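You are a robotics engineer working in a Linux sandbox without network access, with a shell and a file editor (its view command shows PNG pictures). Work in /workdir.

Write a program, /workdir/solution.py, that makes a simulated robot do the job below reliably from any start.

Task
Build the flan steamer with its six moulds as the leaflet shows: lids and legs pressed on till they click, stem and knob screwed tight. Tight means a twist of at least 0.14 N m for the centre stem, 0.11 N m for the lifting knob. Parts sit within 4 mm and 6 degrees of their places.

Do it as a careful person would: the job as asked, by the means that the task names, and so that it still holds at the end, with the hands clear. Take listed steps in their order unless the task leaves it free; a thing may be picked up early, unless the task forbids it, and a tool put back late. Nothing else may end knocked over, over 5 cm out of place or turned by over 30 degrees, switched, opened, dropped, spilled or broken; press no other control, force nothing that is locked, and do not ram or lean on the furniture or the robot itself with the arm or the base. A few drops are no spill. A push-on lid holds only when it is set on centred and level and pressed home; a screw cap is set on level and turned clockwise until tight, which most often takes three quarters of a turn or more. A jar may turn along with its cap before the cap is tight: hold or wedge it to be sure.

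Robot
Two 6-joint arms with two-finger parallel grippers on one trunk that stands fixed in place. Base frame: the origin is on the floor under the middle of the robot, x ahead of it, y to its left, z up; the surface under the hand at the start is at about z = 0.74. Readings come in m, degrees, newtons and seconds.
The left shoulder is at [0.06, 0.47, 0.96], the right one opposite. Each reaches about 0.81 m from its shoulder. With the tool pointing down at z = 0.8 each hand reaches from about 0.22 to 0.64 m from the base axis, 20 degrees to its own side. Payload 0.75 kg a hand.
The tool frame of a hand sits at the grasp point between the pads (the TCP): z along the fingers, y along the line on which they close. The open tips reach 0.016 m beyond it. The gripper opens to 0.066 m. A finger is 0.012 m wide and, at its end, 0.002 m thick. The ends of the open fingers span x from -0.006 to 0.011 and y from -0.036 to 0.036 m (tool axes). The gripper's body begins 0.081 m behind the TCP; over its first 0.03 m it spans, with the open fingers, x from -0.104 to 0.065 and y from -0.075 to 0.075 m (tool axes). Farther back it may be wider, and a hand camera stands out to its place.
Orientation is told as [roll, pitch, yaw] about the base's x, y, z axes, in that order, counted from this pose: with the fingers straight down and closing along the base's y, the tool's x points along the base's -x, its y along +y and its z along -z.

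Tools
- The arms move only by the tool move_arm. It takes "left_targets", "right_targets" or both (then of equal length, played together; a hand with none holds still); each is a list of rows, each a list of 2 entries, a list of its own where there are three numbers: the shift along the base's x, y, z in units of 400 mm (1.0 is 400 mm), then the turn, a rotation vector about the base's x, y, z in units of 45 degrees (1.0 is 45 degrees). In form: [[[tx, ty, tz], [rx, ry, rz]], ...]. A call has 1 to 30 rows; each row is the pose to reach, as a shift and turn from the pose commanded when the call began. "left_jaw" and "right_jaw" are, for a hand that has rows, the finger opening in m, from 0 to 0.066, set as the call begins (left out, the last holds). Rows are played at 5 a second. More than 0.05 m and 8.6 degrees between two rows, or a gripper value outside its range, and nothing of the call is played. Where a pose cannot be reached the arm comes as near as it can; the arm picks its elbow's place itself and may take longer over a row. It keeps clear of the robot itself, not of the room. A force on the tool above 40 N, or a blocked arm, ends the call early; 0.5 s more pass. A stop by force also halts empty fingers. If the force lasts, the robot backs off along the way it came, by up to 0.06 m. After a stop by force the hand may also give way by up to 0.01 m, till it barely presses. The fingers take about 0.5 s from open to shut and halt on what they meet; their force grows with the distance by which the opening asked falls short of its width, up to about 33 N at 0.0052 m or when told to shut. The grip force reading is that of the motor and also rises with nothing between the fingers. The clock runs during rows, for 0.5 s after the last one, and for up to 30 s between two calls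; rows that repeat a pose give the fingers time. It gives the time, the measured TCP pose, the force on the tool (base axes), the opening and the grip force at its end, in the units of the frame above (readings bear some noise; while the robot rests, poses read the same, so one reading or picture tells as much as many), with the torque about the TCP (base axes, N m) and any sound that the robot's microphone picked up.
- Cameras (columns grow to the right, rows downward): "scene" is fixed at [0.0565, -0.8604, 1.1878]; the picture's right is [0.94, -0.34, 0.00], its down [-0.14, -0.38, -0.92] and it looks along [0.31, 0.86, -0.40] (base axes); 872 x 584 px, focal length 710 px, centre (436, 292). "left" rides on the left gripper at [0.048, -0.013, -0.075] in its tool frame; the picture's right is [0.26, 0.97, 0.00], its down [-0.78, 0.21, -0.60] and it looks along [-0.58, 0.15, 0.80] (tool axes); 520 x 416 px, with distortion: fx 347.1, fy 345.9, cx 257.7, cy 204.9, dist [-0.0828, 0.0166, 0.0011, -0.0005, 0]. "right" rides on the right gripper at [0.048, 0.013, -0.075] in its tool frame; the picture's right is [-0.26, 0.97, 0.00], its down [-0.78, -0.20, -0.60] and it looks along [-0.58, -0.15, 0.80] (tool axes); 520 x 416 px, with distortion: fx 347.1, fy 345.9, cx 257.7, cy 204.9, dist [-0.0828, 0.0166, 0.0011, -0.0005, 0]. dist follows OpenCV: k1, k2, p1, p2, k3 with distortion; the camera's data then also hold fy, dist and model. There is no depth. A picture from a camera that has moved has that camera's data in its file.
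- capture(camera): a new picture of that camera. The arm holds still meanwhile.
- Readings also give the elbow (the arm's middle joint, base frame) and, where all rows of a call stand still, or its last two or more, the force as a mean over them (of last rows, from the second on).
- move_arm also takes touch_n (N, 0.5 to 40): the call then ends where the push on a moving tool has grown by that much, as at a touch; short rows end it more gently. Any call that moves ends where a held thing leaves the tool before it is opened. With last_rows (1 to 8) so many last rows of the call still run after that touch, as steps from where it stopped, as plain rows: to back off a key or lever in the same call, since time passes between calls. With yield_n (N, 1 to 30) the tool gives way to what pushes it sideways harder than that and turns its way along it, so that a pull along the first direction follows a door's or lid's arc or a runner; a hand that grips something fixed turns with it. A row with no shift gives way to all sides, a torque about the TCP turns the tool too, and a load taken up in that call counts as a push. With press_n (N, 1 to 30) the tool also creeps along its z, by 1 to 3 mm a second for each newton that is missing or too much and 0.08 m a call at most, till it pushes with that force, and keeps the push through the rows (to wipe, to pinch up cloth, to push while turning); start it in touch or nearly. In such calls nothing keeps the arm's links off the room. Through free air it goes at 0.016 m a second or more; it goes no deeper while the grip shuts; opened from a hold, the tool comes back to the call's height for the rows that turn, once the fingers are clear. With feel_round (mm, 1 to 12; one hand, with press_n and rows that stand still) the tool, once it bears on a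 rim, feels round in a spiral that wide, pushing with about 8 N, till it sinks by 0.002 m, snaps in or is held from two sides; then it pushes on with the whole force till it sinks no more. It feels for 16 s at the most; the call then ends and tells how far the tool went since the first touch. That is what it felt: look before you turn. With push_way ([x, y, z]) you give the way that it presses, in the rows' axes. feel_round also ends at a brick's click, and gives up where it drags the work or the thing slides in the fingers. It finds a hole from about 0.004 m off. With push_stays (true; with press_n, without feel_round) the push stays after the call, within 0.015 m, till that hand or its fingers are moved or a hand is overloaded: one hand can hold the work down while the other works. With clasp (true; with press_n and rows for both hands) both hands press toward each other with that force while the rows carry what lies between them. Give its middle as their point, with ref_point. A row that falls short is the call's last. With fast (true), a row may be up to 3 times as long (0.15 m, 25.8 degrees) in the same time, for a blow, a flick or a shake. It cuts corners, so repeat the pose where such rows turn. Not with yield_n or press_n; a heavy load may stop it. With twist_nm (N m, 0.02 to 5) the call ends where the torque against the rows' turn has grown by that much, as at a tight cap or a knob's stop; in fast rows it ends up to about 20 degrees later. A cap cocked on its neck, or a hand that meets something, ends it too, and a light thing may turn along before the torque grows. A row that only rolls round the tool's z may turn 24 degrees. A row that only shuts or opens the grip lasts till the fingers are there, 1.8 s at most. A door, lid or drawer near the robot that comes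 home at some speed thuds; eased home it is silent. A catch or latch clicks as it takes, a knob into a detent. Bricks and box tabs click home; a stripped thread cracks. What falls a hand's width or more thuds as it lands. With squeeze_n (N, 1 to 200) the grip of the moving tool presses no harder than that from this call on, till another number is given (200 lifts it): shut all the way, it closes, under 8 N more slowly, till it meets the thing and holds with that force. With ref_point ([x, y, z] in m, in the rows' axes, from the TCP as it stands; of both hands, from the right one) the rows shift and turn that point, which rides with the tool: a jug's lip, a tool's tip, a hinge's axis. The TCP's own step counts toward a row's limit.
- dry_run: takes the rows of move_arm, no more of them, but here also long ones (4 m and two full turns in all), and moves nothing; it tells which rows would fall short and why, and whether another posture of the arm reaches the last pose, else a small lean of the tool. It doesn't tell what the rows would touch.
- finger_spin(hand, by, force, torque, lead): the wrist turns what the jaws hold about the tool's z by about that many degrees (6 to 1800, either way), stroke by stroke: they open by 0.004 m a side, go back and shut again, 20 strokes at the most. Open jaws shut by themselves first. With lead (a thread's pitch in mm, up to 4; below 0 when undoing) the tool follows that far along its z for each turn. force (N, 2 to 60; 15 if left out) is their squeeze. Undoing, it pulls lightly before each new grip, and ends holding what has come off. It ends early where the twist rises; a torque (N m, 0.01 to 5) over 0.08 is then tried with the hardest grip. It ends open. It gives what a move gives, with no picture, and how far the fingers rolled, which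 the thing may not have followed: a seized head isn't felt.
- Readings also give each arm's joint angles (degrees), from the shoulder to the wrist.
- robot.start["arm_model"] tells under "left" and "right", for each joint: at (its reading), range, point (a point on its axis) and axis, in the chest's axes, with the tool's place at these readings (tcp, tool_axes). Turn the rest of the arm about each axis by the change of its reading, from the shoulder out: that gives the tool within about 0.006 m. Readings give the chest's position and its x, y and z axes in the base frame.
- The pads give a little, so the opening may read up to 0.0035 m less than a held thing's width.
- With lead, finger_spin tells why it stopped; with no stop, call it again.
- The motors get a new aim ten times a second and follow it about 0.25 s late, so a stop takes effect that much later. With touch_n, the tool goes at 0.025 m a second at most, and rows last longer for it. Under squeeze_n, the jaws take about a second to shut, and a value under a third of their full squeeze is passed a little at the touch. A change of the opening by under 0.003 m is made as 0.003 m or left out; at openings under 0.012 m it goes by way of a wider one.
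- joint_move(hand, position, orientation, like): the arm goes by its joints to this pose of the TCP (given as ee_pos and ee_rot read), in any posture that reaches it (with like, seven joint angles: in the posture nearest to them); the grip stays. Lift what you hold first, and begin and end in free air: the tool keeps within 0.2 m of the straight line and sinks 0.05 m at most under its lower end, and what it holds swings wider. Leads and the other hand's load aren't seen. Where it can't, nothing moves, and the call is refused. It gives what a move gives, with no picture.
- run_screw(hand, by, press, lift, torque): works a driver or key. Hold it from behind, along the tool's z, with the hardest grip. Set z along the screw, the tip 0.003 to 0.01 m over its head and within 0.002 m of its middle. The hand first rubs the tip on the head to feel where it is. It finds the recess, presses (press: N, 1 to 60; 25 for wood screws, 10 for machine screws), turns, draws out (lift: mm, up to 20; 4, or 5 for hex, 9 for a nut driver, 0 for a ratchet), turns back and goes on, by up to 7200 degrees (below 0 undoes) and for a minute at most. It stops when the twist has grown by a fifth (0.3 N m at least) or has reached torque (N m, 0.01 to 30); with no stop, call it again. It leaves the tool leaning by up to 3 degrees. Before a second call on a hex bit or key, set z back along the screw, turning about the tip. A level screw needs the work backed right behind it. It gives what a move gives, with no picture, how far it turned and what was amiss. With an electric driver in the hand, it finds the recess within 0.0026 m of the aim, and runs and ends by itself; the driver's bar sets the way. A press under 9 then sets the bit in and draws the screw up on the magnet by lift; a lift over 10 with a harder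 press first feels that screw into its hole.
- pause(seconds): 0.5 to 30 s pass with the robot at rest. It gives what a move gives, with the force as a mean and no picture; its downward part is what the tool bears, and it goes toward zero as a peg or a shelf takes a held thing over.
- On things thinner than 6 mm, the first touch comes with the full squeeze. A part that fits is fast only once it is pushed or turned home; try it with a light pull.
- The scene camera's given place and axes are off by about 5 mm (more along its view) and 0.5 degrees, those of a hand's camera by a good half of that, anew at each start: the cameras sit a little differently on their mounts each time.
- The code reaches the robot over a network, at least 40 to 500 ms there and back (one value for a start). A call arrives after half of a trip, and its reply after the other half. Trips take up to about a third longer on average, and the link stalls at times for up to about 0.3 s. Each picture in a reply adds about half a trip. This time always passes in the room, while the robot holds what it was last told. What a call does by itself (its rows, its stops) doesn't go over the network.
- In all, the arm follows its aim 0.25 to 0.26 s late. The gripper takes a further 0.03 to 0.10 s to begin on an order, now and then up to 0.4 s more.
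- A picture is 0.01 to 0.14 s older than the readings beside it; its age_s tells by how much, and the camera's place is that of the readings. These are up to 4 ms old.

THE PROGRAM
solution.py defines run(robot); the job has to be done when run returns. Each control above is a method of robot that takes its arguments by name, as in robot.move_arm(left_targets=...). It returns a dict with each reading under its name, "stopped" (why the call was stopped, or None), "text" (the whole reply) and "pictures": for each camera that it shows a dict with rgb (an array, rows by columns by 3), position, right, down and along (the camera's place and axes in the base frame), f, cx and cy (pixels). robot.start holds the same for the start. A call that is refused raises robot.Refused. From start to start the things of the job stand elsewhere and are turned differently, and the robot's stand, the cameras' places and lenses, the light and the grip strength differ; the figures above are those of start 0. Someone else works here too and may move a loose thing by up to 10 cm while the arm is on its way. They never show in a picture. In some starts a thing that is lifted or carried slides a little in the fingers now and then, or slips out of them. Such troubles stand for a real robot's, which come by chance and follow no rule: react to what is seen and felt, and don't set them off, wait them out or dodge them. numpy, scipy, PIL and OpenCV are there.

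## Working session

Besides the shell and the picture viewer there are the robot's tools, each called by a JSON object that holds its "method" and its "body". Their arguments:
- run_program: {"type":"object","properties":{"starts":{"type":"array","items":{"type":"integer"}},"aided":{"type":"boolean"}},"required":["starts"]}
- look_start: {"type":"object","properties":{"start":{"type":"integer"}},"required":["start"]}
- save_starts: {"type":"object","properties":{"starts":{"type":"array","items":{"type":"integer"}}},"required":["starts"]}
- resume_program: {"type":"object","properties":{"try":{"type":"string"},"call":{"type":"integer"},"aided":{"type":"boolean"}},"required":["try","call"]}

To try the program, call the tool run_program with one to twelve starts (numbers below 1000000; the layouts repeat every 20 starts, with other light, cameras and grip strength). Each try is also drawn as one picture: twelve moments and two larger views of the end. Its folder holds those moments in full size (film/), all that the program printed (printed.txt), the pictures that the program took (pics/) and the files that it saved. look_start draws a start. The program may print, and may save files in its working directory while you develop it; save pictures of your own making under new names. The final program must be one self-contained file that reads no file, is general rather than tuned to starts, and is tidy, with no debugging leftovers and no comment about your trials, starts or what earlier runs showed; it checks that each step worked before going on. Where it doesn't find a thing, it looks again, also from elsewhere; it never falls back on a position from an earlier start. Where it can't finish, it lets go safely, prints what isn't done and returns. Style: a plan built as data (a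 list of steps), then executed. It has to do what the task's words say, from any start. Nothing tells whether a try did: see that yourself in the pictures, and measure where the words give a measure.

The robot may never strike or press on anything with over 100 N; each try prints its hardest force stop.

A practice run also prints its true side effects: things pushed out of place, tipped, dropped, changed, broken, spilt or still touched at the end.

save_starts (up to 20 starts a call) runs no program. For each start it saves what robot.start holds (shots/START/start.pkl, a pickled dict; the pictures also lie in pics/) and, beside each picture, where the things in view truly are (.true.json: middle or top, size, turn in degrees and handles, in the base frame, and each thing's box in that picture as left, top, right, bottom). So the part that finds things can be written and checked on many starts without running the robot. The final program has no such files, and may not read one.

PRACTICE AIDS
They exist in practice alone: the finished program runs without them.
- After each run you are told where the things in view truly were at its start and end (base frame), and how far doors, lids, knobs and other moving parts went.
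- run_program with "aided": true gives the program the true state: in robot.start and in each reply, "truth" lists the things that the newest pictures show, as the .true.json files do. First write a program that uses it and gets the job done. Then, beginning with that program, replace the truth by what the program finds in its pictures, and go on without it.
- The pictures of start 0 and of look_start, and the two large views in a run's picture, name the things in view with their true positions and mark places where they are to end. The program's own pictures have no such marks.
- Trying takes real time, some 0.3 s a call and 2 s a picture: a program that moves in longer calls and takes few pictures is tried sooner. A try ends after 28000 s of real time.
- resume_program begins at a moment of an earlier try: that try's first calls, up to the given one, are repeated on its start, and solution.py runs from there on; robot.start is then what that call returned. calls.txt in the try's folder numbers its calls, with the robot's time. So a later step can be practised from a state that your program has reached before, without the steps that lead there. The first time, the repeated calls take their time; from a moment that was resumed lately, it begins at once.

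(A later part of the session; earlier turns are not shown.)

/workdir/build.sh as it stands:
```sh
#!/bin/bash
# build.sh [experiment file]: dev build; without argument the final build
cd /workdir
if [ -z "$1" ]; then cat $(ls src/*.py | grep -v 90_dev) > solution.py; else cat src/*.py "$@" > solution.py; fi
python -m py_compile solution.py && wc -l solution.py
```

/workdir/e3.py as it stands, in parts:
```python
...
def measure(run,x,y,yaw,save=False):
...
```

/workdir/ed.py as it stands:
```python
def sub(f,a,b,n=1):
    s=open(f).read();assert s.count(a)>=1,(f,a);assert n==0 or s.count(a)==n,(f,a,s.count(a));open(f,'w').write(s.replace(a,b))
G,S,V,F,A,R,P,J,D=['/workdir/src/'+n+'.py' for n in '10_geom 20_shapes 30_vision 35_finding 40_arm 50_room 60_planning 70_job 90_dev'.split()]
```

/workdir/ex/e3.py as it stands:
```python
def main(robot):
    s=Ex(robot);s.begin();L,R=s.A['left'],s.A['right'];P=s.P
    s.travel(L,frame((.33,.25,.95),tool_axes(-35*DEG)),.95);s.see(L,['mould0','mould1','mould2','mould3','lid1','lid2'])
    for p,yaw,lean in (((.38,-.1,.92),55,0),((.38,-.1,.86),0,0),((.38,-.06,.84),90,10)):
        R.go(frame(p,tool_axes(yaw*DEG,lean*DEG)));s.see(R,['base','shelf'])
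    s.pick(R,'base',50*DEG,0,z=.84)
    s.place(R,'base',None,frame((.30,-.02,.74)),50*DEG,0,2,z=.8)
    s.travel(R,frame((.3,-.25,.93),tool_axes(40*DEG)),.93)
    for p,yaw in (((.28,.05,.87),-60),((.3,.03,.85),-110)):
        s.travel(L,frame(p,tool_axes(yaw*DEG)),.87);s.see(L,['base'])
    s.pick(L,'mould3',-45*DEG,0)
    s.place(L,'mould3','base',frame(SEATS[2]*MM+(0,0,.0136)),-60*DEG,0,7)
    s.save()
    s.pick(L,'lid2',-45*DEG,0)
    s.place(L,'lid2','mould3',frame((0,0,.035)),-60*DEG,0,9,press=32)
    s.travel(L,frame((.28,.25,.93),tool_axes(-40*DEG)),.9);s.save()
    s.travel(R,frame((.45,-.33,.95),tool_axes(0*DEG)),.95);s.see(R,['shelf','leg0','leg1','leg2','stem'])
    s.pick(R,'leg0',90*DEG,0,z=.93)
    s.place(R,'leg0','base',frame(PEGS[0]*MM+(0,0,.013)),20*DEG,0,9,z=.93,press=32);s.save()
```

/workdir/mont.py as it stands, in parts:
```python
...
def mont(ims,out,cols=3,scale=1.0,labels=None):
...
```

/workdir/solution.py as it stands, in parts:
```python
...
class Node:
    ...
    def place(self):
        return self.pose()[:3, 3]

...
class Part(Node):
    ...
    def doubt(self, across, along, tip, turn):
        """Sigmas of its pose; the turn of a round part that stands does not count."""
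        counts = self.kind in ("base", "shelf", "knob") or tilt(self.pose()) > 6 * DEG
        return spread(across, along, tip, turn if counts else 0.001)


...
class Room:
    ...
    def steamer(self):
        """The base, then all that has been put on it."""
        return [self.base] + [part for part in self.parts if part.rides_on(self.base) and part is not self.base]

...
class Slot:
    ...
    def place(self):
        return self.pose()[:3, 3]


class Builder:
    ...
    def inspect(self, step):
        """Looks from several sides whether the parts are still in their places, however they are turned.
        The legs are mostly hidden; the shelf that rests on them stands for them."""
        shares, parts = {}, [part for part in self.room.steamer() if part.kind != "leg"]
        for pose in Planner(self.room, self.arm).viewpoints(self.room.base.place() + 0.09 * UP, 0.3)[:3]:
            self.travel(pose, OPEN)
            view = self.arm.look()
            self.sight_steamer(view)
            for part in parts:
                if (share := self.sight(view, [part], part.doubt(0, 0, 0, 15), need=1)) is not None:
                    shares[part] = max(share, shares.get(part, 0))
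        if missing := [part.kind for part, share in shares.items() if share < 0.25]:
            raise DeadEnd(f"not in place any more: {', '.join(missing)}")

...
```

```bash
cd /workdir; python - <<'E'
from ed import *
sub(J,'''"""Looks from several sides whether the parts are still in their places, however they are turned.
        The legs are mostly hidden; the shelf that rests on them stands for them."""
        shares, parts = {}, [part for part in self.room.steamer() if part.kind != "leg"]
''','''"""Looks from several sides whether the lids and the knob, and so the parts under them, are in place."""
        shares, parts = {}, [part for part in self.room.steamer() if part.kind in ("lid", "knob")]
''')
sub(J,"part.doubt(0, 0, 0, 15), need=1)","part.doubt(0.5, 0.5, 0.3, 15), need=1)")
sub(J,"if share < 0.25]:","if share < 0.4]:")
E
cat ex/r.py; ./build.sh ex/r.py
```

```text
Dev.resume='/workdir/runs/053_start127/state658.pkl'; Dev.limit=3500
2079 solution.py
```

{"method": "resume_program", "body": {"try": "053_start127", "call": 658}}

```text
start 127: the program ran to its end; ended at 1242 s after 8 calls; force stops 0; side effects: none; picture: runs/071_start127/film.png
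truly, at the start (base frame, m): steamer base middle [0.446, -0.019, 0.753], turned -84.0 degrees; pudding mould middle [0.475, 0.335, 0.765], turned -90.0 degrees; pudding mould middle [0.475, 0.245, 0.765], turned -90.0 degrees; pudding mould middle [0.475, 0.155, 0.765], turned -90.0 degrees; pudding mould middle [0.38, 0.359, 0.765], turned -110.0 degrees; pudding mould middle [0.55, 0.421, 0.761], turned 92.0 degrees; pudding mould middle [0.372, 0.135, 0.765], turned -62.0 degrees; steamer shelf middle [0.44, -0.255, 0.756], turned -90.0 degrees; mould lid middle [0.273, 0.337, 0.755], turned -90.0 degrees; mould lid middle [0.268, -0.222, 0.755], turned 101.0 degrees; mould lid middle [0.273, -0.305, 0.755], turned -90.0 degrees; mould lid middle [0.273, -0.397, 0.755], turned -90.0 degrees; shelf leg middle [0.495, -0.373, 0.782], turned -90.0 degrees; shelf leg middle [0.46, -0.417, 0.782], turned -90.0 degrees; shelf leg middle [0.425, -0.373, 0.782], turned -90.0 degrees; centre stem middle [0.375, -0.417, 0.822], turned -90.0 degrees
truly, at the end (base frame, m): steamer base middle [0.298, -0.016, 0.753], turned -90.0 degrees; pudding mould middle [0.247, -0.016, 0.774], turned -130.0 degrees; pudding mould middle [0.264, -0.116, 0.766], turned 144.0 degrees; pudding mould middle [0.324, 0.029, 0.845], turned -158.0 degrees; pudding mould middle [0.324, -0.062, 0.774], turned -169.0 degrees; pudding mould middle [0.246, -0.016, 0.845], turned 59.0 degrees; pudding mould middle [0.325, 0.029, 0.774], turned -79.0 degrees; steamer shelf middle [0.298, -0.016, 0.833], turned -90.0 degrees; mould lid middle [0.325, 0.029, 0.8], turned -123.0 degrees; mould lid middle [0.324, 0.029, 0.871], turned -93.0 degrees; mould lid middle [0.246, -0.016, 0.871], turned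 -152.0 degrees; mould lid middle [0.246, -0.135, 0.772], turned 89.0 degrees; mould lid middle [0.247, -0.016, 0.8], turned -45.0 degrees; mould lid middle [0.324, -0.062, 0.8], turned -104.0 degrees; shelf leg middle [0.264, -0.075, 0.792], turned -46.0 degrees; shelf leg middle [0.367, -0.016, 0.792], turned -34.0 degrees
Traceback (most recent call last):
<run_path>.DeadEnd: not in place any more: lid
```

```bash
cd /workdir; grep -E "sight (lid|knob)" runs/071_start127/log.txt | awk '{print $1,$4,$7}' | paste -sd' ' | cut -c1-500; ./build.sh; grep -c "DEV ONLY\|Dev\." solution.py; awk 'length>120' solution.py | wc -l; diff old/v66/solution.py solution.py; mkdir -p old/v72; cp src/*.py solution.py old/v72/
```

```text
661 lid 0.71 661 lid 0.51 661 lid 0.11 661 lid 0.76 661 lid 0.74 661 lid 0.69 661 knob 0.80 663 lid 0.52 663 lid 0.51 663 lid 0.20 663 lid 0.80 663 lid 0.60 663 lid 0.81 663 knob 0.67 665 lid 0.77 665 lid 0.63 665 lid 0.11 665 lid 0.66 665 lid 0.52 665 lid 0.74 665 knob 0.83
1965 solution.py
0
0
1875,1876c1875,1876
<         """Looks from several sides whether every part is still in its place."""
<         shares = {}
---
>         """Looks from several sides whether the lids and the knob, and so the parts under them, are in place."""
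>         shares, parts = {}, [part for part in self.room.steamer() if part.kind in ("lid", "knob")]
1881,1882c1881,1882
<             for part in self.room.steamer():
<                 if (share := self.sight(view, [part], np.zeros(6), need=1)) is not None:
---
>             for part in parts:
>                 if (share := self.sight(view, [part], part.doubt(0.5, 0.5, 0.3, 15), need=1)) is not None:
1884c1884
<         if missing := [part.kind for part, share in shares.items() if share < 0.25]:
---
>         if missing := [part.kind for part, share in shares.items() if share < 0.4]:
```

{"method": "run_program", "body": {"starts": [170,171,172,173,174,175,176,177,178,179,180,181]}}

```text
start 170: the program ran to its end; ended at 1112 s after 672 calls; force stops 0; side effects: none; picture: runs/072_start170/film.png
truly, at the start (base frame, m): steamer base middle [0.432, -0.038, 0.753], turned -114.0 degrees; pudding mould middle [0.589, 0.33, 0.761], turned 114.0 degrees; pudding mould middle [0.473, 0.275, 0.765], turned -145.0 degrees; pudding mould middle [0.475, 0.126, 0.765], turned -165.0 degrees; pudding mould middle [0.398, 0.426, 0.761], turned -121.0 degrees; pudding mould middle [0.376, 0.275, 0.765], turned -157.0 degrees; pudding mould middle [0.356, 0.146, 0.765], turned 134.0 degrees; steamer shelf middle [0.439, -0.255, 0.756], turned -90.0 degrees; mould lid middle [0.265, 0.266, 0.755], turned -121.0 degrees; mould lid middle [0.296, 0.425, 0.751], turned -166.0 degrees; mould lid middle [0.273, 0.153, 0.755], turned -90.0 degrees; mould lid middle [0.273, -0.213, 0.755], turned -90.0 degrees; mould lid middle [0.273, -0.305, 0.755], turned -90.0 degrees; mould lid middle [0.288, -0.481, 0.751], turned -95.0 degrees; shelf leg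 middle [0.495, -0.373, 0.782], turned -90.0 degrees; shelf leg middle [0.46, -0.417, 0.782], turned -90.0 degrees
truly, at the end (base frame, m): steamer base middle [0.299, -0.023, 0.753], turned -90.0 degrees; pudding mould middle [0.325, 0.022, 0.845], turned 30.0 degrees; pudding mould middle [0.325, -0.068, 0.845], turned 176.0 degrees; pudding mould middle [0.248, -0.023, 0.845], turned -159.0 degrees; pudding mould middle [0.325, -0.068, 0.774], turned -171.0 degrees; pudding mould middle [0.248, -0.022, 0.774], turned 176.0 degrees; pudding mould middle [0.326, 0.022, 0.774], turned 106.0 degrees; steamer shelf middle [0.299, -0.023, 0.833], turned -91.0 degrees; mould lid middle [0.325, 0.022, 0.871], turned -166.0 degrees; mould lid middle [0.326, 0.022, 0.8], turned -168.0 degrees; mould lid middle [0.248, -0.023, 0.871], turned -165.0 degrees; mould lid middle [0.325, -0.068, 0.871], turned -105.0 degrees; mould lid middle [0.248, -0.022, 0.8], turned -61.0 degrees; mould lid middle [0.325, -0.068, 0.8], turned 10.0 degrees; shelf leg middle [0.265, -0.081, 0.792], turned -45.0 degrees; shelf leg middle [0.367, -0.023, 0.792], turned -45.0 degrees
The steamer is built.

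start 171: the program ran to its end; ended at 1130 s after 657 calls; force stops 0; side effects: none; picture: runs/072_start171/film.png
truly, at the start (base frame, m): steamer base middle [0.505, -0.011, 0.753], turned -79.0 degrees; pudding mould middle [0.5, 0.332, 0.765], turned 98.0 degrees; pudding mould middle [0.61, 0.25, 0.761], turned -128.0 degrees; pudding mould middle [0.555, 0.143, 0.765], turned -48.0 degrees; pudding mould middle [0.425, 0.335, 0.765], turned -90.0 degrees; pudding mould middle [0.418, 0.213, 0.765], turned 139.0 degrees; pudding mould middle [0.434, 0.131, 0.765], turned 96.0 degrees; steamer shelf middle [0.489, -0.255, 0.756], turned -90.0 degrees; mould lid middle [0.367, 0.42, 0.751], turned -147.0 degrees; mould lid middle [0.323, 0.245, 0.755], turned -90.0 degrees; mould lid middle [0.323, 0.153, 0.755], turned -90.0 degrees; mould lid middle [0.323, -0.213, 0.755], turned -90.0 degrees; mould lid middle [0.31, -0.305, 0.755], turned -44.0 degrees; mould lid middle [0.323, -0.397, 0.755], turned -90.0 degrees; shelf leg middle [0.545, -0.373, 0.782], turned -90.0 degrees; shelf leg middle [0.51, -0.417, 0.782], turned -90.0 degrees
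truly, at the end (base frame, m): steamer base middle [0.304, -0.031, 0.753], turned -92.0 degrees; pudding mould middle [0.333, 0.013, 0.774], turned 46.0 degrees; pudding mould middle [0.332, 0.014, 0.845], turned -117.0 degrees; pudding mould middle [0.328, -0.077, 0.774], turned -145.0 degrees; pudding mould middle [0.253, -0.029, 0.774], turned 82.0 degrees; pudding mould middle [0.328, -0.077, 0.845], turned 76.0 degrees; steamer shelf middle [0.304, -0.03, 0.833], turned -93.0 degrees; mould lid middle [0.333, 0.013, 0.8], turned 165.0 degrees; mould lid middle [0.332, 0.014, 0.871], turned -108.0 degrees; mould lid middle [0.253, -0.028, 0.871], turned -153.0 degrees; mould lid middle [0.328, -0.077, 0.871], turned -63.0 degrees; mould lid middle [0.253, -0.029, 0.8], turned -16.0 degrees; mould lid middle [0.328, -0.077, 0.8], turned -106.0 degrees; shelf leg middle [0.268, -0.088, 0.792], turned -47.0 degrees; shelf leg middle [0.373, -0.034, 0.792], turned -48.0 degrees; shelf leg middle [0.273, 0.029, 0.792], turned -137.0 degrees
set_up base: a base is not where it was
The steamer is built.

start 172: the program ran to its end; ended at 1104 s after 579 calls; force stops 0; side effects: none; picture: runs/072_start172/film.png
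truly, at the start (base frame, m): steamer base middle [0.412, -0.071, 0.753], turned -96.0 degrees; pudding mould middle [0.475, 0.285, 0.765], turned -90.0 degrees; pudding mould middle [0.567, 0.168, 0.761], turned -8.0 degrees; pudding mould middle [0.462, 0.155, 0.765], turned -93.0 degrees; pudding mould middle [0.372, 0.295, 0.765], turned -15.0 degrees; pudding mould middle [0.498, 0.376, 0.761], turned 47.0 degrees; pudding mould middle [0.375, 0.105, 0.765], turned -90.0 degrees; steamer shelf middle [0.439, -0.305, 0.756], turned -90.0 degrees; mould lid middle [0.273, 0.287, 0.755], turned -90.0 degrees; mould lid middle [0.273, 0.195, 0.755], turned -90.0 degrees; mould lid middle [0.273, 0.103, 0.755], turned -90.0 degrees; mould lid middle [0.273, -0.263, 0.755], turned -90.0 degrees; mould lid middle [0.251, -0.356, 0.755], turned 157.0 degrees; mould lid middle [0.273, -0.447, 0.755], turned -90.0 degrees; shelf leg middle [0.495, -0.423, 0.782], turned -90.0 degrees; shelf leg middle [0.46, -0.467, 0.782], turned -90.0 degrees
truly, at the end (base frame, m): steamer base middle [0.302, -0.047, 0.753], turned -95.0 degrees; pudding mould middle [0.333, -0.004, 0.774], turned -152.0 degrees; pudding mould middle [0.332, -0.004, 0.845], turned -81.0 degrees; pudding mould middle [0.25, -0.042, 0.845], turned -107.0 degrees; pudding mould middle [0.324, -0.094, 0.774], turned -61.0 degrees; pudding mould middle [0.251, -0.042, 0.774], turned 1.0 degrees; pudding mould middle [0.324, -0.094, 0.845], turned -115.0 degrees; steamer shelf middle [0.302, -0.046, 0.833], turned -95.0 degrees; mould lid middle [0.333, -0.004, 0.8], turned -140.0 degrees; mould lid middle [0.332, -0.004, 0.871], turned -80.0 degrees; mould lid middle [0.25, -0.042, 0.871], turned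 -5.0 degrees; mould lid middle [0.324, -0.094, 0.871], turned -50.0 degrees; mould lid middle [0.251, -0.042, 0.8], turned -148.0 degrees; mould lid middle [0.324, -0.094, 0.8], turned -109.0 degrees; shelf leg middle [0.274, 0.015, 0.792], turned -35.0 degrees; shelf leg middle [0.37, -0.053, 0.792], turned -79.0 degrees
The steamer is built.

start 173: the program ran to its end; ended at 1153 s after 663 calls; force stops 0; side effects: none; picture: runs/072_start173/film.png
truly, at the start (base frame, m): steamer base middle [0.484, -0.045, 0.753], turned -108.0 degrees; pudding mould middle [0.619, 0.371, 0.761], turned 106.0 degrees; pudding mould middle [0.506, 0.305, 0.765], turned 25.0 degrees; pudding mould middle [0.537, 0.153, 0.765], turned -70.0 degrees; pudding mould middle [0.425, 0.335, 0.765], turned -90.0 degrees; pudding mould middle [0.41, 0.426, 0.761], turned -171.0 degrees; pudding mould middle [0.441, 0.143, 0.765], turned -71.0 degrees; steamer shelf middle [0.489, -0.255, 0.756], turned -90.0 degrees; mould lid middle [0.338, 0.335, 0.755], turned -102.0 degrees; mould lid middle [0.356, 0.235, 0.755], turned 178.0 degrees; mould lid middle [0.323, 0.153, 0.755], turned -90.0 degrees; mould lid middle [0.3, -0.22, 0.755], turned 16.0 degrees; mould lid middle [0.323, -0.305, 0.755], turned -90.0 degrees; mould lid middle [0.323, -0.397, 0.755], turned -90.0 degrees; shelf leg middle [0.545, -0.373, 0.782], turned -90.0 degrees; shelf leg middle [0.51, -0.417, 0.782], turned -90.0 degrees
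truly, at the end (base frame, m): steamer base middle [0.31, -0.025, 0.753], turned -90.0 degrees; pudding mould middle [0.258, -0.025, 0.845], turned 80.0 degrees; pudding mould middle [0.336, 0.02, 0.774], turned -17.0 degrees; pudding mould middle [0.335, 0.02, 0.845], turned -125.0 degrees; pudding mould middle [0.258, -0.025, 0.774], turned -138.0 degrees; pudding mould middle [0.336, -0.07, 0.774], turned 137.0 degrees; pudding mould middle [0.336, -0.07, 0.845], turned -96.0 degrees; steamer shelf middle [0.309, -0.025, 0.833], turned -90.0 degrees; mould lid middle [0.336, 0.02, 0.8], turned -133.0 degrees; mould lid middle [0.335, 0.02, 0.871], turned 164.0 degrees; mould lid middle [0.258, -0.025, 0.871], turned -150.0 degrees; mould lid middle [0.336, -0.07, 0.871], turned 62.0 degrees; mould lid middle [0.258, -0.025, 0.8], turned -60.0 degrees; mould lid middle [0.336, -0.07, 0.8], turned -104.0 degrees; shelf leg middle [0.276, -0.084, 0.792], turned -45.0 degrees; shelf leg middle [0.378, -0.025, 0.792], turned -45.0 degrees
The steamer is built.

start 174: the program ran to its end; ended at 1147 s after 609 calls; force stops 0; side effects: none; picture: runs/072_start174/film.png
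truly, at the start (base frame, m): steamer base middle [0.481, -0.033, 0.753], turned -71.0 degrees; pudding mould middle [0.64, 0.376, 0.761], turned 129.0 degrees; pudding mould middle [0.711, 0.244, 0.761], turned -165.0 degrees; pudding mould middle [0.517, 0.163, 0.765], turned -87.0 degrees; pudding mould middle [0.394, 0.416, 0.761], turned 112.0 degrees; pudding mould middle [0.445, 0.331, 0.765], turned 164.0 degrees; pudding mould middle [0.417, 0.158, 0.765], turned -87.0 degrees; steamer shelf middle [0.489, -0.255, 0.756], turned -90.0 degrees; mould lid middle [0.306, 0.335, 0.755], turned -87.0 degrees; mould lid middle [0.371, 0.236, 0.755], turned -91.0 degrees; mould lid middle [0.315, 0.151, 0.755], turned -87.0 degrees; mould lid middle [0.325, -0.223, 0.755], turned 95.0 degrees; mould lid middle [0.323, -0.305, 0.755], turned -90.0 degrees; mould lid middle [0.349, -0.507, 0.751], turned -120.0 degrees; shelf leg middle [0.545, -0.373, 0.782], turned -90.0 degrees; shelf leg middle [0.51, -0.417, 0.782], turned -90.0 degrees
truly, at the end (base frame, m): steamer base middle [0.299, -0.024, 0.753], turned -91.0 degrees; pudding mould middle [0.247, -0.023, 0.845], turned 96.0 degrees; pudding mould middle [0.325, 0.021, 0.845], turned 128.0 degrees; pudding mould middle [0.325, -0.069, 0.845], turned -129.0 degrees; pudding mould middle [0.325, -0.069, 0.774], turned 56.0 degrees; pudding mould middle [0.247, -0.023, 0.774], turned 141.0 degrees; pudding mould middle [0.326, 0.021, 0.774], turned -107.0 degrees; steamer shelf middle [0.299, -0.023, 0.833], turned -91.0 degrees; mould lid middle [0.326, 0.021, 0.8], turned -117.0 degrees; mould lid middle [0.325, 0.021, 0.871], turned -107.0 degrees; mould lid middle [0.247, -0.023, 0.871], turned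 -149.0 degrees; mould lid middle [0.325, -0.069, 0.871], turned 110.0 degrees; mould lid middle [0.247, -0.023, 0.8], turned -61.0 degrees; mould lid middle [0.325, -0.069, 0.8], turned -45.0 degrees; shelf leg middle [0.265, -0.082, 0.792], turned -32.0 degrees; shelf leg middle [0.367, -0.025, 0.792], turned -46.0 degrees
set_up base: a base is not where it was
The steamer is built.

start 175: the program ran to its end; ended at 1074 s after 640 calls; force stops 0; side effects: none; picture: runs/072_start175/film.png
truly, at the start (base frame, m): steamer base middle [0.506, -0.032, 0.753], turned -119.0 degrees; pudding mould middle [0.553, 0.334, 0.765], turned -138.0 degrees; pudding mould middle [0.554, 0.243, 0.765], turned -105.0 degrees; pudding mould middle [0.525, 0.155, 0.765], turned -90.0 degrees; pudding mould middle [0.531, 0.427, 0.761], turned 7.0 degrees; pudding mould middle [0.435, 0.417, 0.761], turned 31.0 degrees; pudding mould middle [0.425, 0.155, 0.765], turned -90.0 degrees; steamer shelf middle [0.489, -0.255, 0.756], turned -90.0 degrees; mould lid middle [0.311, 0.329, 0.755], turned 29.0 degrees; mould lid middle [0.451, 0.255, 0.755], turned 25.0 degrees; mould lid middle [0.323, 0.153, 0.755], turned -90.0 degrees; mould lid middle [0.356, -0.219, 0.755], turned 79.0 degrees; mould lid middle [0.309, -0.328, 0.755], turned -13.0 degrees; mould lid middle [0.323, -0.483, 0.751], turned 7.0 degrees; shelf leg middle [0.545, -0.373, 0.782], turned -90.0 degrees; shelf leg middle [0.51, -0.417, 0.782], turned -90.0 degrees
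truly, at the end (base frame, m): steamer base middle [0.305, -0.027, 0.753], turned -92.0 degrees; pudding mould middle [0.253, -0.024, 0.845], turned -116.0 degrees; pudding mould middle [0.333, 0.018, 0.845], turned -162.0 degrees; pudding mould middle [0.254, -0.024, 0.774], turned -79.0 degrees; pudding mould middle [0.33, -0.072, 0.774], turned -28.0 degrees; pudding mould middle [0.333, 0.017, 0.774], turned -120.0 degrees; steamer shelf middle [0.304, -0.026, 0.833], turned -93.0 degrees; mould lid middle [0.333, 0.017, 0.8], turned -3.0 degrees; mould lid middle [0.253, -0.024, 0.871], turned -22.0 degrees; mould lid middle [0.333, 0.018, 0.871], turned -137.0 degrees; mould lid middle [0.329, -0.073, 0.871], turned 77.0 degrees; mould lid middle [0.254, -0.024, 0.8], turned 14.0 degrees; mould lid middle [0.33, -0.072, 0.8], turned 96.0 degrees; shelf leg middle [0.269, -0.084, 0.792], turned -46.0 degrees; shelf leg middle [0.274, 0.034, 0.792], turned -32.0 degrees; shelf leg middle [0.373, -0.029, 0.792], turned -138.0 degrees
The steamer is built.

start 176: the program ran to its end; ended at 1415 s after 693 calls; force stops 0; side effects: none; picture: runs/072_start176/film.png
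truly, at the start (base frame, m): steamer base middle [0.553, -0.052, 0.753], turned -85.0 degrees; pudding mould middle [0.663, 0.284, 0.761], turned 102.0 degrees; pudding mould middle [0.575, 0.195, 0.765], turned -90.0 degrees; pudding mould middle [0.575, 0.105, 0.765], turned -90.0 degrees; pudding mould middle [0.322, 0.372, 0.761], turned -113.0 degrees; pudding mould middle [0.495, 0.235, 0.765], turned -26.0 degrees; pudding mould middle [0.457, 0.08, 0.765], turned 71.0 degrees; steamer shelf middle [0.539, -0.305, 0.756], turned -90.0 degrees; mould lid middle [0.373, 0.287, 0.755], turned -90.0 degrees; mould lid middle [0.373, 0.195, 0.755], turned -90.0 degrees; mould lid middle [0.373, 0.103, 0.755], turned -90.0 degrees; mould lid middle [0.373, -0.263, 0.755], turned -90.0 degrees; mould lid middle [0.373, -0.355, 0.755], turned -90.0 degrees; mould lid middle [0.373, -0.447, 0.755], turned -90.0 degrees; shelf leg middle [0.595, -0.423, 0.782], turned -90.0 degrees; shelf leg middle [0.56, -0.467, 0.782], turned -90.0 degrees
truly, at the end (base frame, m): steamer base middle [0.364, -0.042, 0.753], turned -92.0 degrees; pudding mould middle [0.313, -0.04, 0.845], turned -122.0 degrees; pudding mould middle [0.389, -0.087, 0.774], turned 179.0 degrees; pudding mould middle [0.392, 0.002, 0.774], turned -45.0 degrees; pudding mould middle [0.313, -0.039, 0.774], turned 41.0 degrees; steamer shelf middle [0.364, -0.042, 0.833], turned -92.0 degrees; mould lid middle [0.392, 0.002, 0.8], turned -106.0 degrees; mould lid middle [0.392, 0.002, 0.871], turned -123.0 degrees; mould lid middle [0.313, -0.04, 0.871], turned -2.0 degrees; mould lid middle [0.389, -0.088, 0.871], turned -77.0 degrees; mould lid middle [0.313, -0.039, 0.8], turned -47.0 degrees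; mould lid middle [0.389, -0.087, 0.8], turned -122.0 degrees; shelf leg middle [0.328, -0.099, 0.792], turned -32.0 degrees; shelf leg middle [0.333, 0.019, 0.792], turned -30.0 degrees; shelf leg middle [0.433, -0.044, 0.792], turned -2.0 degrees; centre stem middle [0.365, -0.042, 0.831], turned -47.0 degrees
put_on mould: a mould is not where it was
The steamer is built.

start 177: the program ran to its end; ended at 1264 s after 690 calls; force stops 0; side effects: none; picture: runs/072_start177/film.png
truly, at the start (base frame, m): steamer base middle [0.508, 0.052, 0.753], turned -101.0 degrees; pudding mould middle [0.699, 0.422, 0.761], turned -97.0 degrees; pudding mould middle [0.697, 0.339, 0.761], turned 0.0 degrees; pudding mould middle [0.588, 0.256, 0.765], turned 15.0 degrees; pudding mould middle [0.325, 0.524, 0.761], turned -105.0 degrees; pudding mould middle [0.456, 0.343, 0.765], turned -89.0 degrees; pudding mould middle [0.457, 0.253, 0.765], turned -89.0 degrees; steamer shelf middle [0.54, -0.155, 0.756], turned -90.0 degrees; mould lid middle [0.341, 0.387, 0.755], turned -98.0 degrees; mould lid middle [0.487, 0.433, 0.755], turned 120.0 degrees; mould lid middle [0.355, 0.25, 0.755], turned -89.0 degrees; mould lid middle [0.389, -0.118, 0.755], turned 75.0 degrees; mould lid middle [0.389, -0.208, 0.755], turned -178.0 degrees; mould lid middle [0.373, -0.297, 0.755], turned -90.0 degrees; shelf leg middle [0.595, -0.273, 0.782], turned -90.0 degrees; shelf leg middle [0.56, -0.317, 0.782], turned -90.0 degrees
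truly, at the end (base frame, m): steamer base middle [0.353, 0.024, 0.753], turned -85.0 degrees; pudding mould middle [0.302, 0.019, 0.845], turned -130.0 degrees; pudding mould middle [0.382, -0.019, 0.845], turned -24.0 degrees; pudding mould middle [0.382, -0.019, 0.774], turned -171.0 degrees; pudding mould middle [0.302, 0.02, 0.774], turned -119.0 degrees; steamer shelf middle [0.353, 0.024, 0.833], turned -85.0 degrees; mould lid middle [0.375, 0.071, 0.8], turned -139.0 degrees; mould lid middle [0.375, 0.071, 0.871], turned 79.0 degrees; mould lid middle [0.302, 0.02, 0.8], turned -114.0 degrees; mould lid middle [0.302, 0.019, 0.871], turned -145.0 degrees; mould lid middle [0.382, -0.019, 0.871], turned -174.0 degrees; mould lid middle [0.382, -0.019, 0.8], turned -100.0 degrees; shelf leg middle [0.324, -0.037, 0.792], turned -52.0 degrees; shelf leg middle [0.421, 0.03, 0.792], turned 170.0 degrees; shelf leg middle [0.315, 0.08, 0.792], turned 95.0 degrees; centre stem middle [0.353, 0.024, 0.831], turned -41.0 degrees
The steamer is built.

start 178: the program ran to its end; ended at 1294 s after 742 calls; force stops 0; side effects: none; picture: runs/072_start178/film.png
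truly, at the start (base frame, m): steamer base middle [0.575, 0.071, 0.753], turned -106.0 degrees; pudding mould middle [0.598, 0.444, 0.765], turned 109.0 degrees; pudding mould middle [0.792, 0.36, 0.761], turned -170.0 degrees; pudding mould middle [0.611, 0.25, 0.765], turned -92.0 degrees; pudding mould middle [0.497, 0.46, 0.765], turned 15.0 degrees; pudding mould middle [0.514, 0.343, 0.765], turned -92.0 degrees; pudding mould middle [0.524, 0.238, 0.765], turned 82.0 degrees; steamer shelf middle [0.59, -0.155, 0.756], turned -90.0 degrees; mould lid middle [0.414, 0.437, 0.755], turned -92.0 degrees; mould lid middle [0.412, 0.345, 0.755], turned -92.0 degrees; mould lid middle [0.409, 0.253, 0.755], turned -92.0 degrees; mould lid middle [0.423, -0.113, 0.755], turned -90.0 degrees; mould lid middle [0.423, -0.205, 0.755], turned -90.0 degrees; mould lid middle [0.405, -0.287, 0.755], turned -173.0 degrees; shelf leg middle [0.645, -0.273, 0.782], turned -90.0 degrees; shelf leg middle [0.61, -0.317, 0.782], turned -90.0 degrees
truly, at the end (base frame, m): steamer base middle [0.402, 0.033, 0.753], turned -89.0 degrees; pudding mould middle [0.431, -0.011, 0.845], turned 41.0 degrees; pudding mould middle [0.352, 0.032, 0.845], turned -119.0 degrees; pudding mould middle [0.428, 0.079, 0.845], turned -172.0 degrees; pudding mould middle [0.43, -0.011, 0.774], turned -46.0 degrees; pudding mould middle [0.428, 0.079, 0.774], turned -129.0 degrees; pudding mould middle [0.351, 0.032, 0.774], turned 32.0 degrees; steamer shelf middle [0.403, 0.033, 0.833], turned -88.0 degrees; mould lid middle [0.428, 0.079, 0.8], turned -136.0 degrees; mould lid middle [0.351, 0.032, 0.8], turned -132.0 degrees; mould lid middle [0.428, 0.079, 0.871], turned -104.0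 degrees; mould lid middle [0.352, 0.032, 0.871], turned -178.0 degrees; mould lid middle [0.431, -0.011, 0.871], turned -57.0 degrees; mould lid middle [0.43, -0.011, 0.8], turned -170.0 degrees; shelf leg middle [0.37, -0.026, 0.792], turned -58.0 degrees; shelf leg middle [0.368, 0.091, 0.792], turned -136.0 degrees
put_on mould: a mould is not where it was
The steamer is built.

start 179: the program ran to its end; ended at 1107 s after 644 calls; force stops 0; side effects: none; picture: runs/072_start179/film.png
truly, at the start (base frame, m): steamer base middle [0.457, -0.075, 0.753], turned -112.0 degrees; pudding mould middle [0.505, 0.312, 0.765], turned -56.0 degrees; pudding mould middle [0.541, 0.225, 0.765], turned 7.0 degrees; pudding mould middle [0.521, 0.077, 0.765], turned -52.0 degrees; pudding mould middle [0.272, 0.377, 0.761], turned -177.0 degrees; pudding mould middle [0.464, 0.193, 0.765], turned -177.0 degrees; pudding mould middle [0.404, 0.083, 0.765], turned -34.0 degrees; steamer shelf middle [0.489, -0.305, 0.756], turned -90.0 degrees; mould lid middle [0.3, 0.285, 0.755], turned 2.0 degrees; mould lid middle [0.323, 0.195, 0.755], turned -90.0 degrees; mould lid middle [0.323, 0.103, 0.755], turned -90.0 degrees; mould lid middle [0.323, -0.263, 0.755], turned -90.0 degrees; mould lid middle [0.323, -0.355, 0.755], turned -90.0 degrees; mould lid middle [0.468, -0.534, 0.751], turned -7.0 degrees; shelf leg middle [0.545, -0.423, 0.782], turned -90.0 degrees; shelf leg middle [0.51, -0.467, 0.782], turned -90.0 degrees
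truly, at the end (base frame, m): steamer base middle [0.312, -0.039, 0.753], turned -90.0 degrees; pudding mould middle [0.26, -0.04, 0.774], turned -128.0 degrees; pudding mould middle [0.26, -0.04, 0.845], turned 15.0 degrees; pudding mould middle [0.337, 0.006, 0.845], turned -103.0 degrees; pudding mould middle [0.339, -0.084, 0.774], turned 127.0 degrees; pudding mould middle [0.338, 0.006, 0.774], turned 149.0 degrees; pudding mould middle [0.338, -0.084, 0.845], turned -41.0 degrees; steamer shelf middle [0.311, -0.039, 0.833], turned -90.0 degrees; mould lid middle [0.338, 0.006, 0.8], turned -28.0 degrees; mould lid middle [0.337, 0.006, 0.871], turned -105.0 degrees; mould lid middle [0.26, -0.04, 0.871], turned 75.0 degrees; mould lid middle [0.26, -0.04, 0.8], turned -75.0 degrees; mould lid middle [0.339, -0.084, 0.8], turned -74.0 degrees; mould lid middle [0.338, -0.084, 0.871], turned 38.0 degrees; shelf leg middle [0.279, -0.099, 0.792], turned -30.0 degrees; shelf leg middle [0.278, 0.019, 0.792], turned -14.0 degrees
set_up base: a base is not where it was
The steamer is built.

start 180: the program ran to its end; ended at 1287 s after 623 calls; force stops 0; side effects: none; picture: runs/072_start180/film.png
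truly, at the start (base frame, m): steamer base middle [0.423, -0.04, 0.753], turned -102.0 degrees; pudding mould middle [0.644, 0.351, 0.761], turned 42.0 degrees; pudding mould middle [0.475, 0.245, 0.765], turned -90.0 degrees; pudding mould middle [0.475, 0.155, 0.765], turned -90.0 degrees; pudding mould middle [0.342, 0.427, 0.761], turned 44.0 degrees; pudding mould middle [0.375, 0.245, 0.765], turned -90.0 degrees; pudding mould middle [0.375, 0.155, 0.765], turned -90.0 degrees; steamer shelf middle [0.453, -0.261, 0.756], turned -90.0 degrees; mould lid middle [0.298, 0.337, 0.755], turned -13.0 degrees; mould lid middle [0.273, 0.245, 0.755], turned -90.0 degrees; mould lid middle [0.273, 0.153, 0.755], turned -90.0 degrees; mould lid middle [0.286, -0.22, 0.755], turned -90.0 degrees; mould lid middle [0.287, -0.312, 0.755], turned -90.0 degrees; mould lid middle [0.287, -0.404, 0.755], turned -90.0 degrees; shelf leg middle [0.509, -0.379, 0.782], turned -90.0 degrees; shelf leg middle [0.475, -0.423, 0.782], turned -90.0 degrees
truly, at the end (base frame, m): steamer base middle [0.301, -0.028, 0.753], turned -89.0 degrees; pudding mould middle [0.326, 0.017, 0.845], turned -40.0 degrees; pudding mould middle [0.327, -0.073, 0.845], turned -128.0 degrees; pudding mould middle [0.249, -0.029, 0.845], turned -83.0 degrees; pudding mould middle [0.328, -0.073, 0.774], turned -24.0 degrees; pudding mould middle [0.249, -0.029, 0.774], turned -100.0 degrees; pudding mould middle [0.326, 0.017, 0.774], turned -117.0 degrees; steamer shelf middle [0.3, -0.028, 0.833], turned -89.0 degrees; mould lid middle [0.326, 0.017, 0.8], turned -44.0 degrees; mould lid middle [0.326, 0.017, 0.871], turned -74.0 degrees; mould lid middle [0.249, -0.029, 0.871], turned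 -164.0 degrees; mould lid middle [0.327, -0.073, 0.871], turned -88.0 degrees; mould lid middle [0.249, -0.029, 0.8], turned -59.0 degrees; mould lid middle [0.328, -0.073, 0.8], turned -102.0 degrees; shelf leg middle [0.269, -0.088, 0.792], turned -43.0 degrees; shelf leg middle [0.369, -0.027, 0.792], turned -43.0 degrees
The steamer is built.

start 181: the program ran to its end; ended at 1126 s after 642 calls; force stops 0; side effects: none; picture: runs/072_start181/film.png
truly, at the start (base frame, m): steamer base middle [0.501, -0.012, 0.753], turned -94.0 degrees; pudding mould middle [0.518, 0.332, 0.765], turned -90.0 degrees; pudding mould middle [0.627, 0.303, 0.761], turned 164.0 degrees; pudding mould middle [0.515, 0.131, 0.765], turned -176.0 degrees; pudding mould middle [0.327, 0.426, 0.761], turned 178.0 degrees; pudding mould middle [0.418, 0.242, 0.765], turned -90.0 degrees; pudding mould middle [0.425, 0.128, 0.765], turned 167.0 degrees; steamer shelf middle [0.489, -0.255, 0.756], turned -90.0 degrees; mould lid middle [0.316, 0.333, 0.755], turned -90.0 degrees; mould lid middle [0.316, 0.241, 0.755], turned -90.0 degrees; mould lid middle [0.317, 0.149, 0.755], turned -90.0 degrees; mould lid middle [0.339, -0.213, 0.755], turned 119.0 degrees; mould lid middle [0.323, -0.305, 0.755], turned -90.0 degrees; mould lid middle [0.323, -0.397, 0.755], turned -90.0 degrees; shelf leg middle [0.545, -0.373, 0.782], turned -90.0 degrees; shelf leg middle [0.51, -0.417, 0.782], turned -90.0 degrees
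truly, at the end (base frame, m): steamer base middle [0.306, -0.021, 0.753], turned -92.0 degrees; pudding mould middle [0.334, 0.024, 0.774], turned -130.0 degrees; pudding mould middle [0.334, 0.024, 0.845], turned 51.0 degrees; pudding mould middle [0.255, -0.018, 0.845], turned 177.0 degrees; pudding mould middle [0.331, -0.066, 0.774], turned 120.0 degrees; pudding mould middle [0.255, -0.019, 0.774], turned -129.0 degrees; pudding mould middle [0.331, -0.066, 0.845], turned 141.0 degrees; steamer shelf middle [0.306, -0.02, 0.833], turned -92.0 degrees; mould lid middle [0.334, 0.024, 0.8], turned -107.0 degrees; mould lid middle [0.334, 0.024, 0.871], turned -106.0 degrees; mould lid middle [0.255, -0.018, 0.871], turned -150.0 degrees; mould lid middle [0.331, -0.066, 0.871], turned 132.0 degrees; mould lid middle [0.255, -0.019, 0.8], turned -61.0 degrees; mould lid middle [0.331, -0.066, 0.8], turned -121.0 degrees; shelf leg middle [0.271, -0.078, 0.792], turned -46.0 degrees; shelf leg middle [0.375, -0.023, 0.792], turned -45.0 degrees
set_up base: a base is not where it was
The steamer is built.
```

```bash
cd /workdir
cmp solution.py runs/072_start181/solution.py && echo "solution.py is the one that ran"
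cat > e4.py <<'E'
from e3 import *
E={170:(.299,-.023,-90),171:(.304,-.031,-92),172:(.302,-.047,-95),173:(.31,-.025,-90),174:(.299,-.024,-91),175:(.305,-.027,-92),176:(.364,-.042,-92),177:(.353,.024,-85),178:(.402,.033,-89),179:(.312,-.039,-90),180:(.301,-.028,-89),181:(.306,-.021,-92)}
last=[]
for s,e in E.items():
    r='runs/072_start%d'%s;measure(r,*e)
    last.append(sorted(glob.glob(r+'/pics/*.png'),key=lambda f:int(os.path.basename(f).split('_')[0]))[-2])
mont([cv2.imread(f)[::-1,::-1].copy() for f in last],'tmp/ends.png',4,.7,[str(s) for s in E])
E
timeout 560 python e4.py | sed 's/ stem \[.*\] / /'; grep -c "not where\|slipped" runs/072_start*/printed.txt | paste -sd' '
```

```text
solution.py is the one that ran
170 3 knob 0.80 off [ 0.3  0.2 -1. ] tilt 0.5 {'base': 0.7, 'shelf': 0.73, 'lid': 0.78, 'leg': 0.56}
171 3 knob 0.83 off [ 0.4  0.1 -1.1] tilt 0.4 {'base': 0.71, 'shelf': 0.72, 'lid': 0.82, 'leg': 0.56}
172 3 knob 0.84 off [ 0.6 -0.4 -1. ] tilt 0.2 {'base': 0.61, 'shelf': 0.72, 'lid': 0.69, 'leg': 0.51}
173 3 knob 0.79 off [ 0.3  0.  -1. ] tilt 0.4 {'base': 0.65, 'shelf': 0.74, 'lid': 0.75, 'leg': 0.66}
174 3 knob 0.78 off [ 0.4 -0.  -1.4] tilt 0.3 {'base': 0.51, 'shelf': 0.66, 'lid': 0.74, 'leg': 0.43}
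175 3 knob 0.81 off [ 0.2  0.  -1. ] tilt 0.5 {'base': 0.68, 'shelf': 0.72, 'lid': 0.75, 'leg': 0.58}
176 3 knob 0.80 off [ 0.3 -0.1 -0.5] tilt 0.6 {'base': 0.71, 'shelf': 0.74, 'lid': 0.74, 'leg': 0.72}
177 3 knob 0.86 off [ 0.3 -0.2 -1. ] tilt 0.4 {'base': 0.77, 'shelf': 0.73, 'lid': 0.75, 'leg': 0.44}
178 3 knob 0.82 off [-0.  -0.3 -1. ] tilt 0.6 {'base': 0.75, 'shelf': 0.71, 'lid': 0.74, 'mould': 0.56, 'leg': 0.56}
179 3 knob 0.77 off [ 0.2 -0.  -0.9] tilt 0.5 {'base': 0.71, 'shelf': 0.73, 'lid': 0.74, 'leg': 0.59}
180 3 knob 0.81 off [ 0.6  0.2 -1. ] tilt 0.5 {'base': 0.69, 'shelf': 0.73, 'lid': 0.81, 'leg': 0.42}
181 3 knob 0.79 off [ 0.4 -0.1 -1.2] tilt 0.4 {'base': 0.61, 'shelf': 0.69, 'lid': 0.79, 'leg': 0.51}
runs/072_start170/printed.txt:0 runs/072_start171/printed.txt:1 runs/072_start172/printed.txt:0 runs/072_start173/printed.txt:0 runs/072_start174/printed.txt:1 runs/072_start175/printed.txt:0 runs/072_start176/printed.txt:1 runs/072_start177/printed.txt:0 runs/072_start178/printed.txt:1 runs/072_start179/printed.txt:1 runs/072_start180/printed.txt:0 runs/072_start181/printed.txt:1
```

View /workdir/tmp/ends.png

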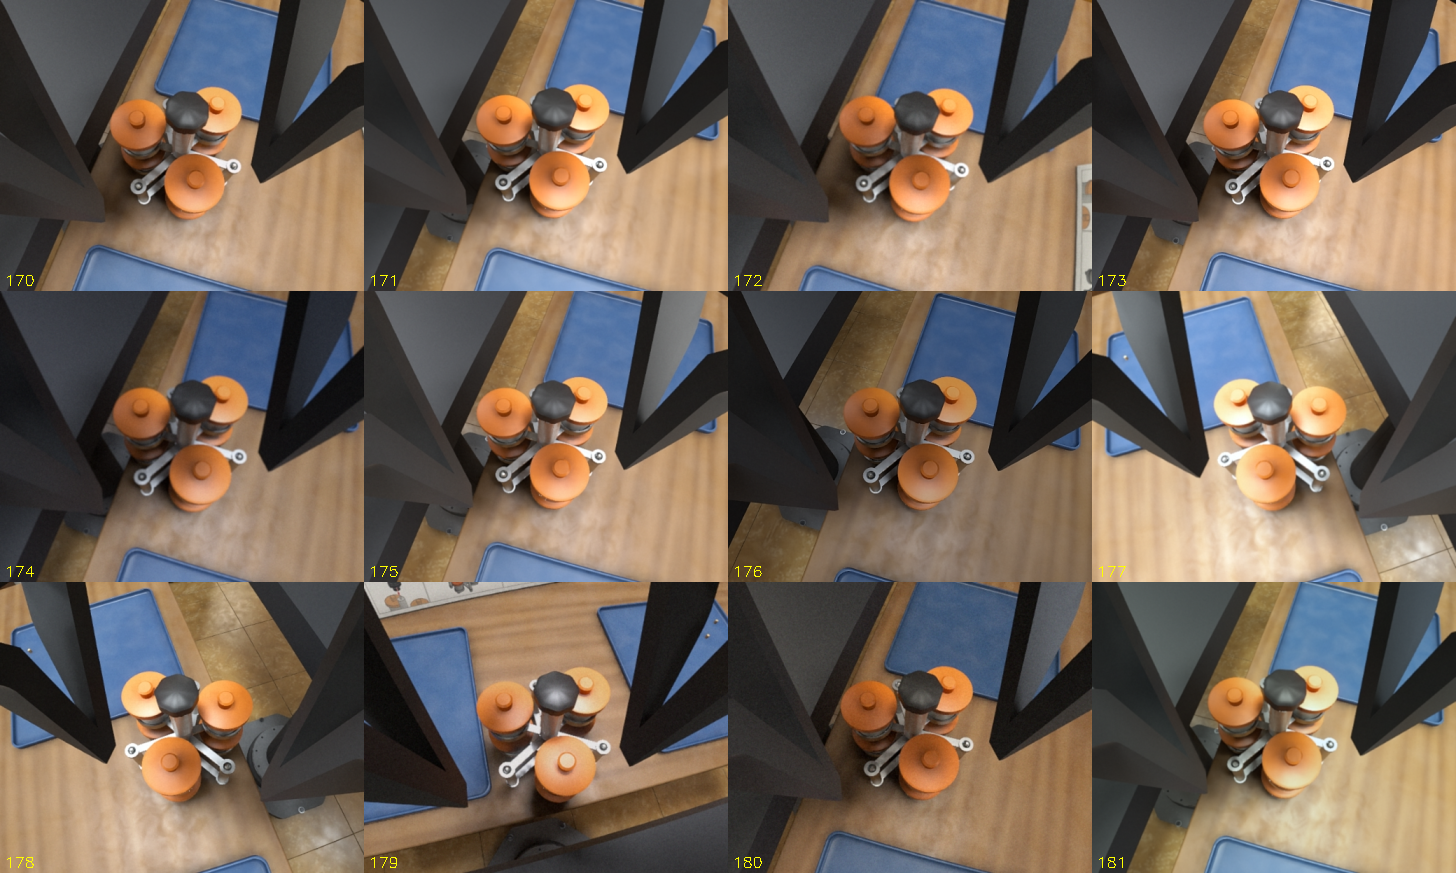

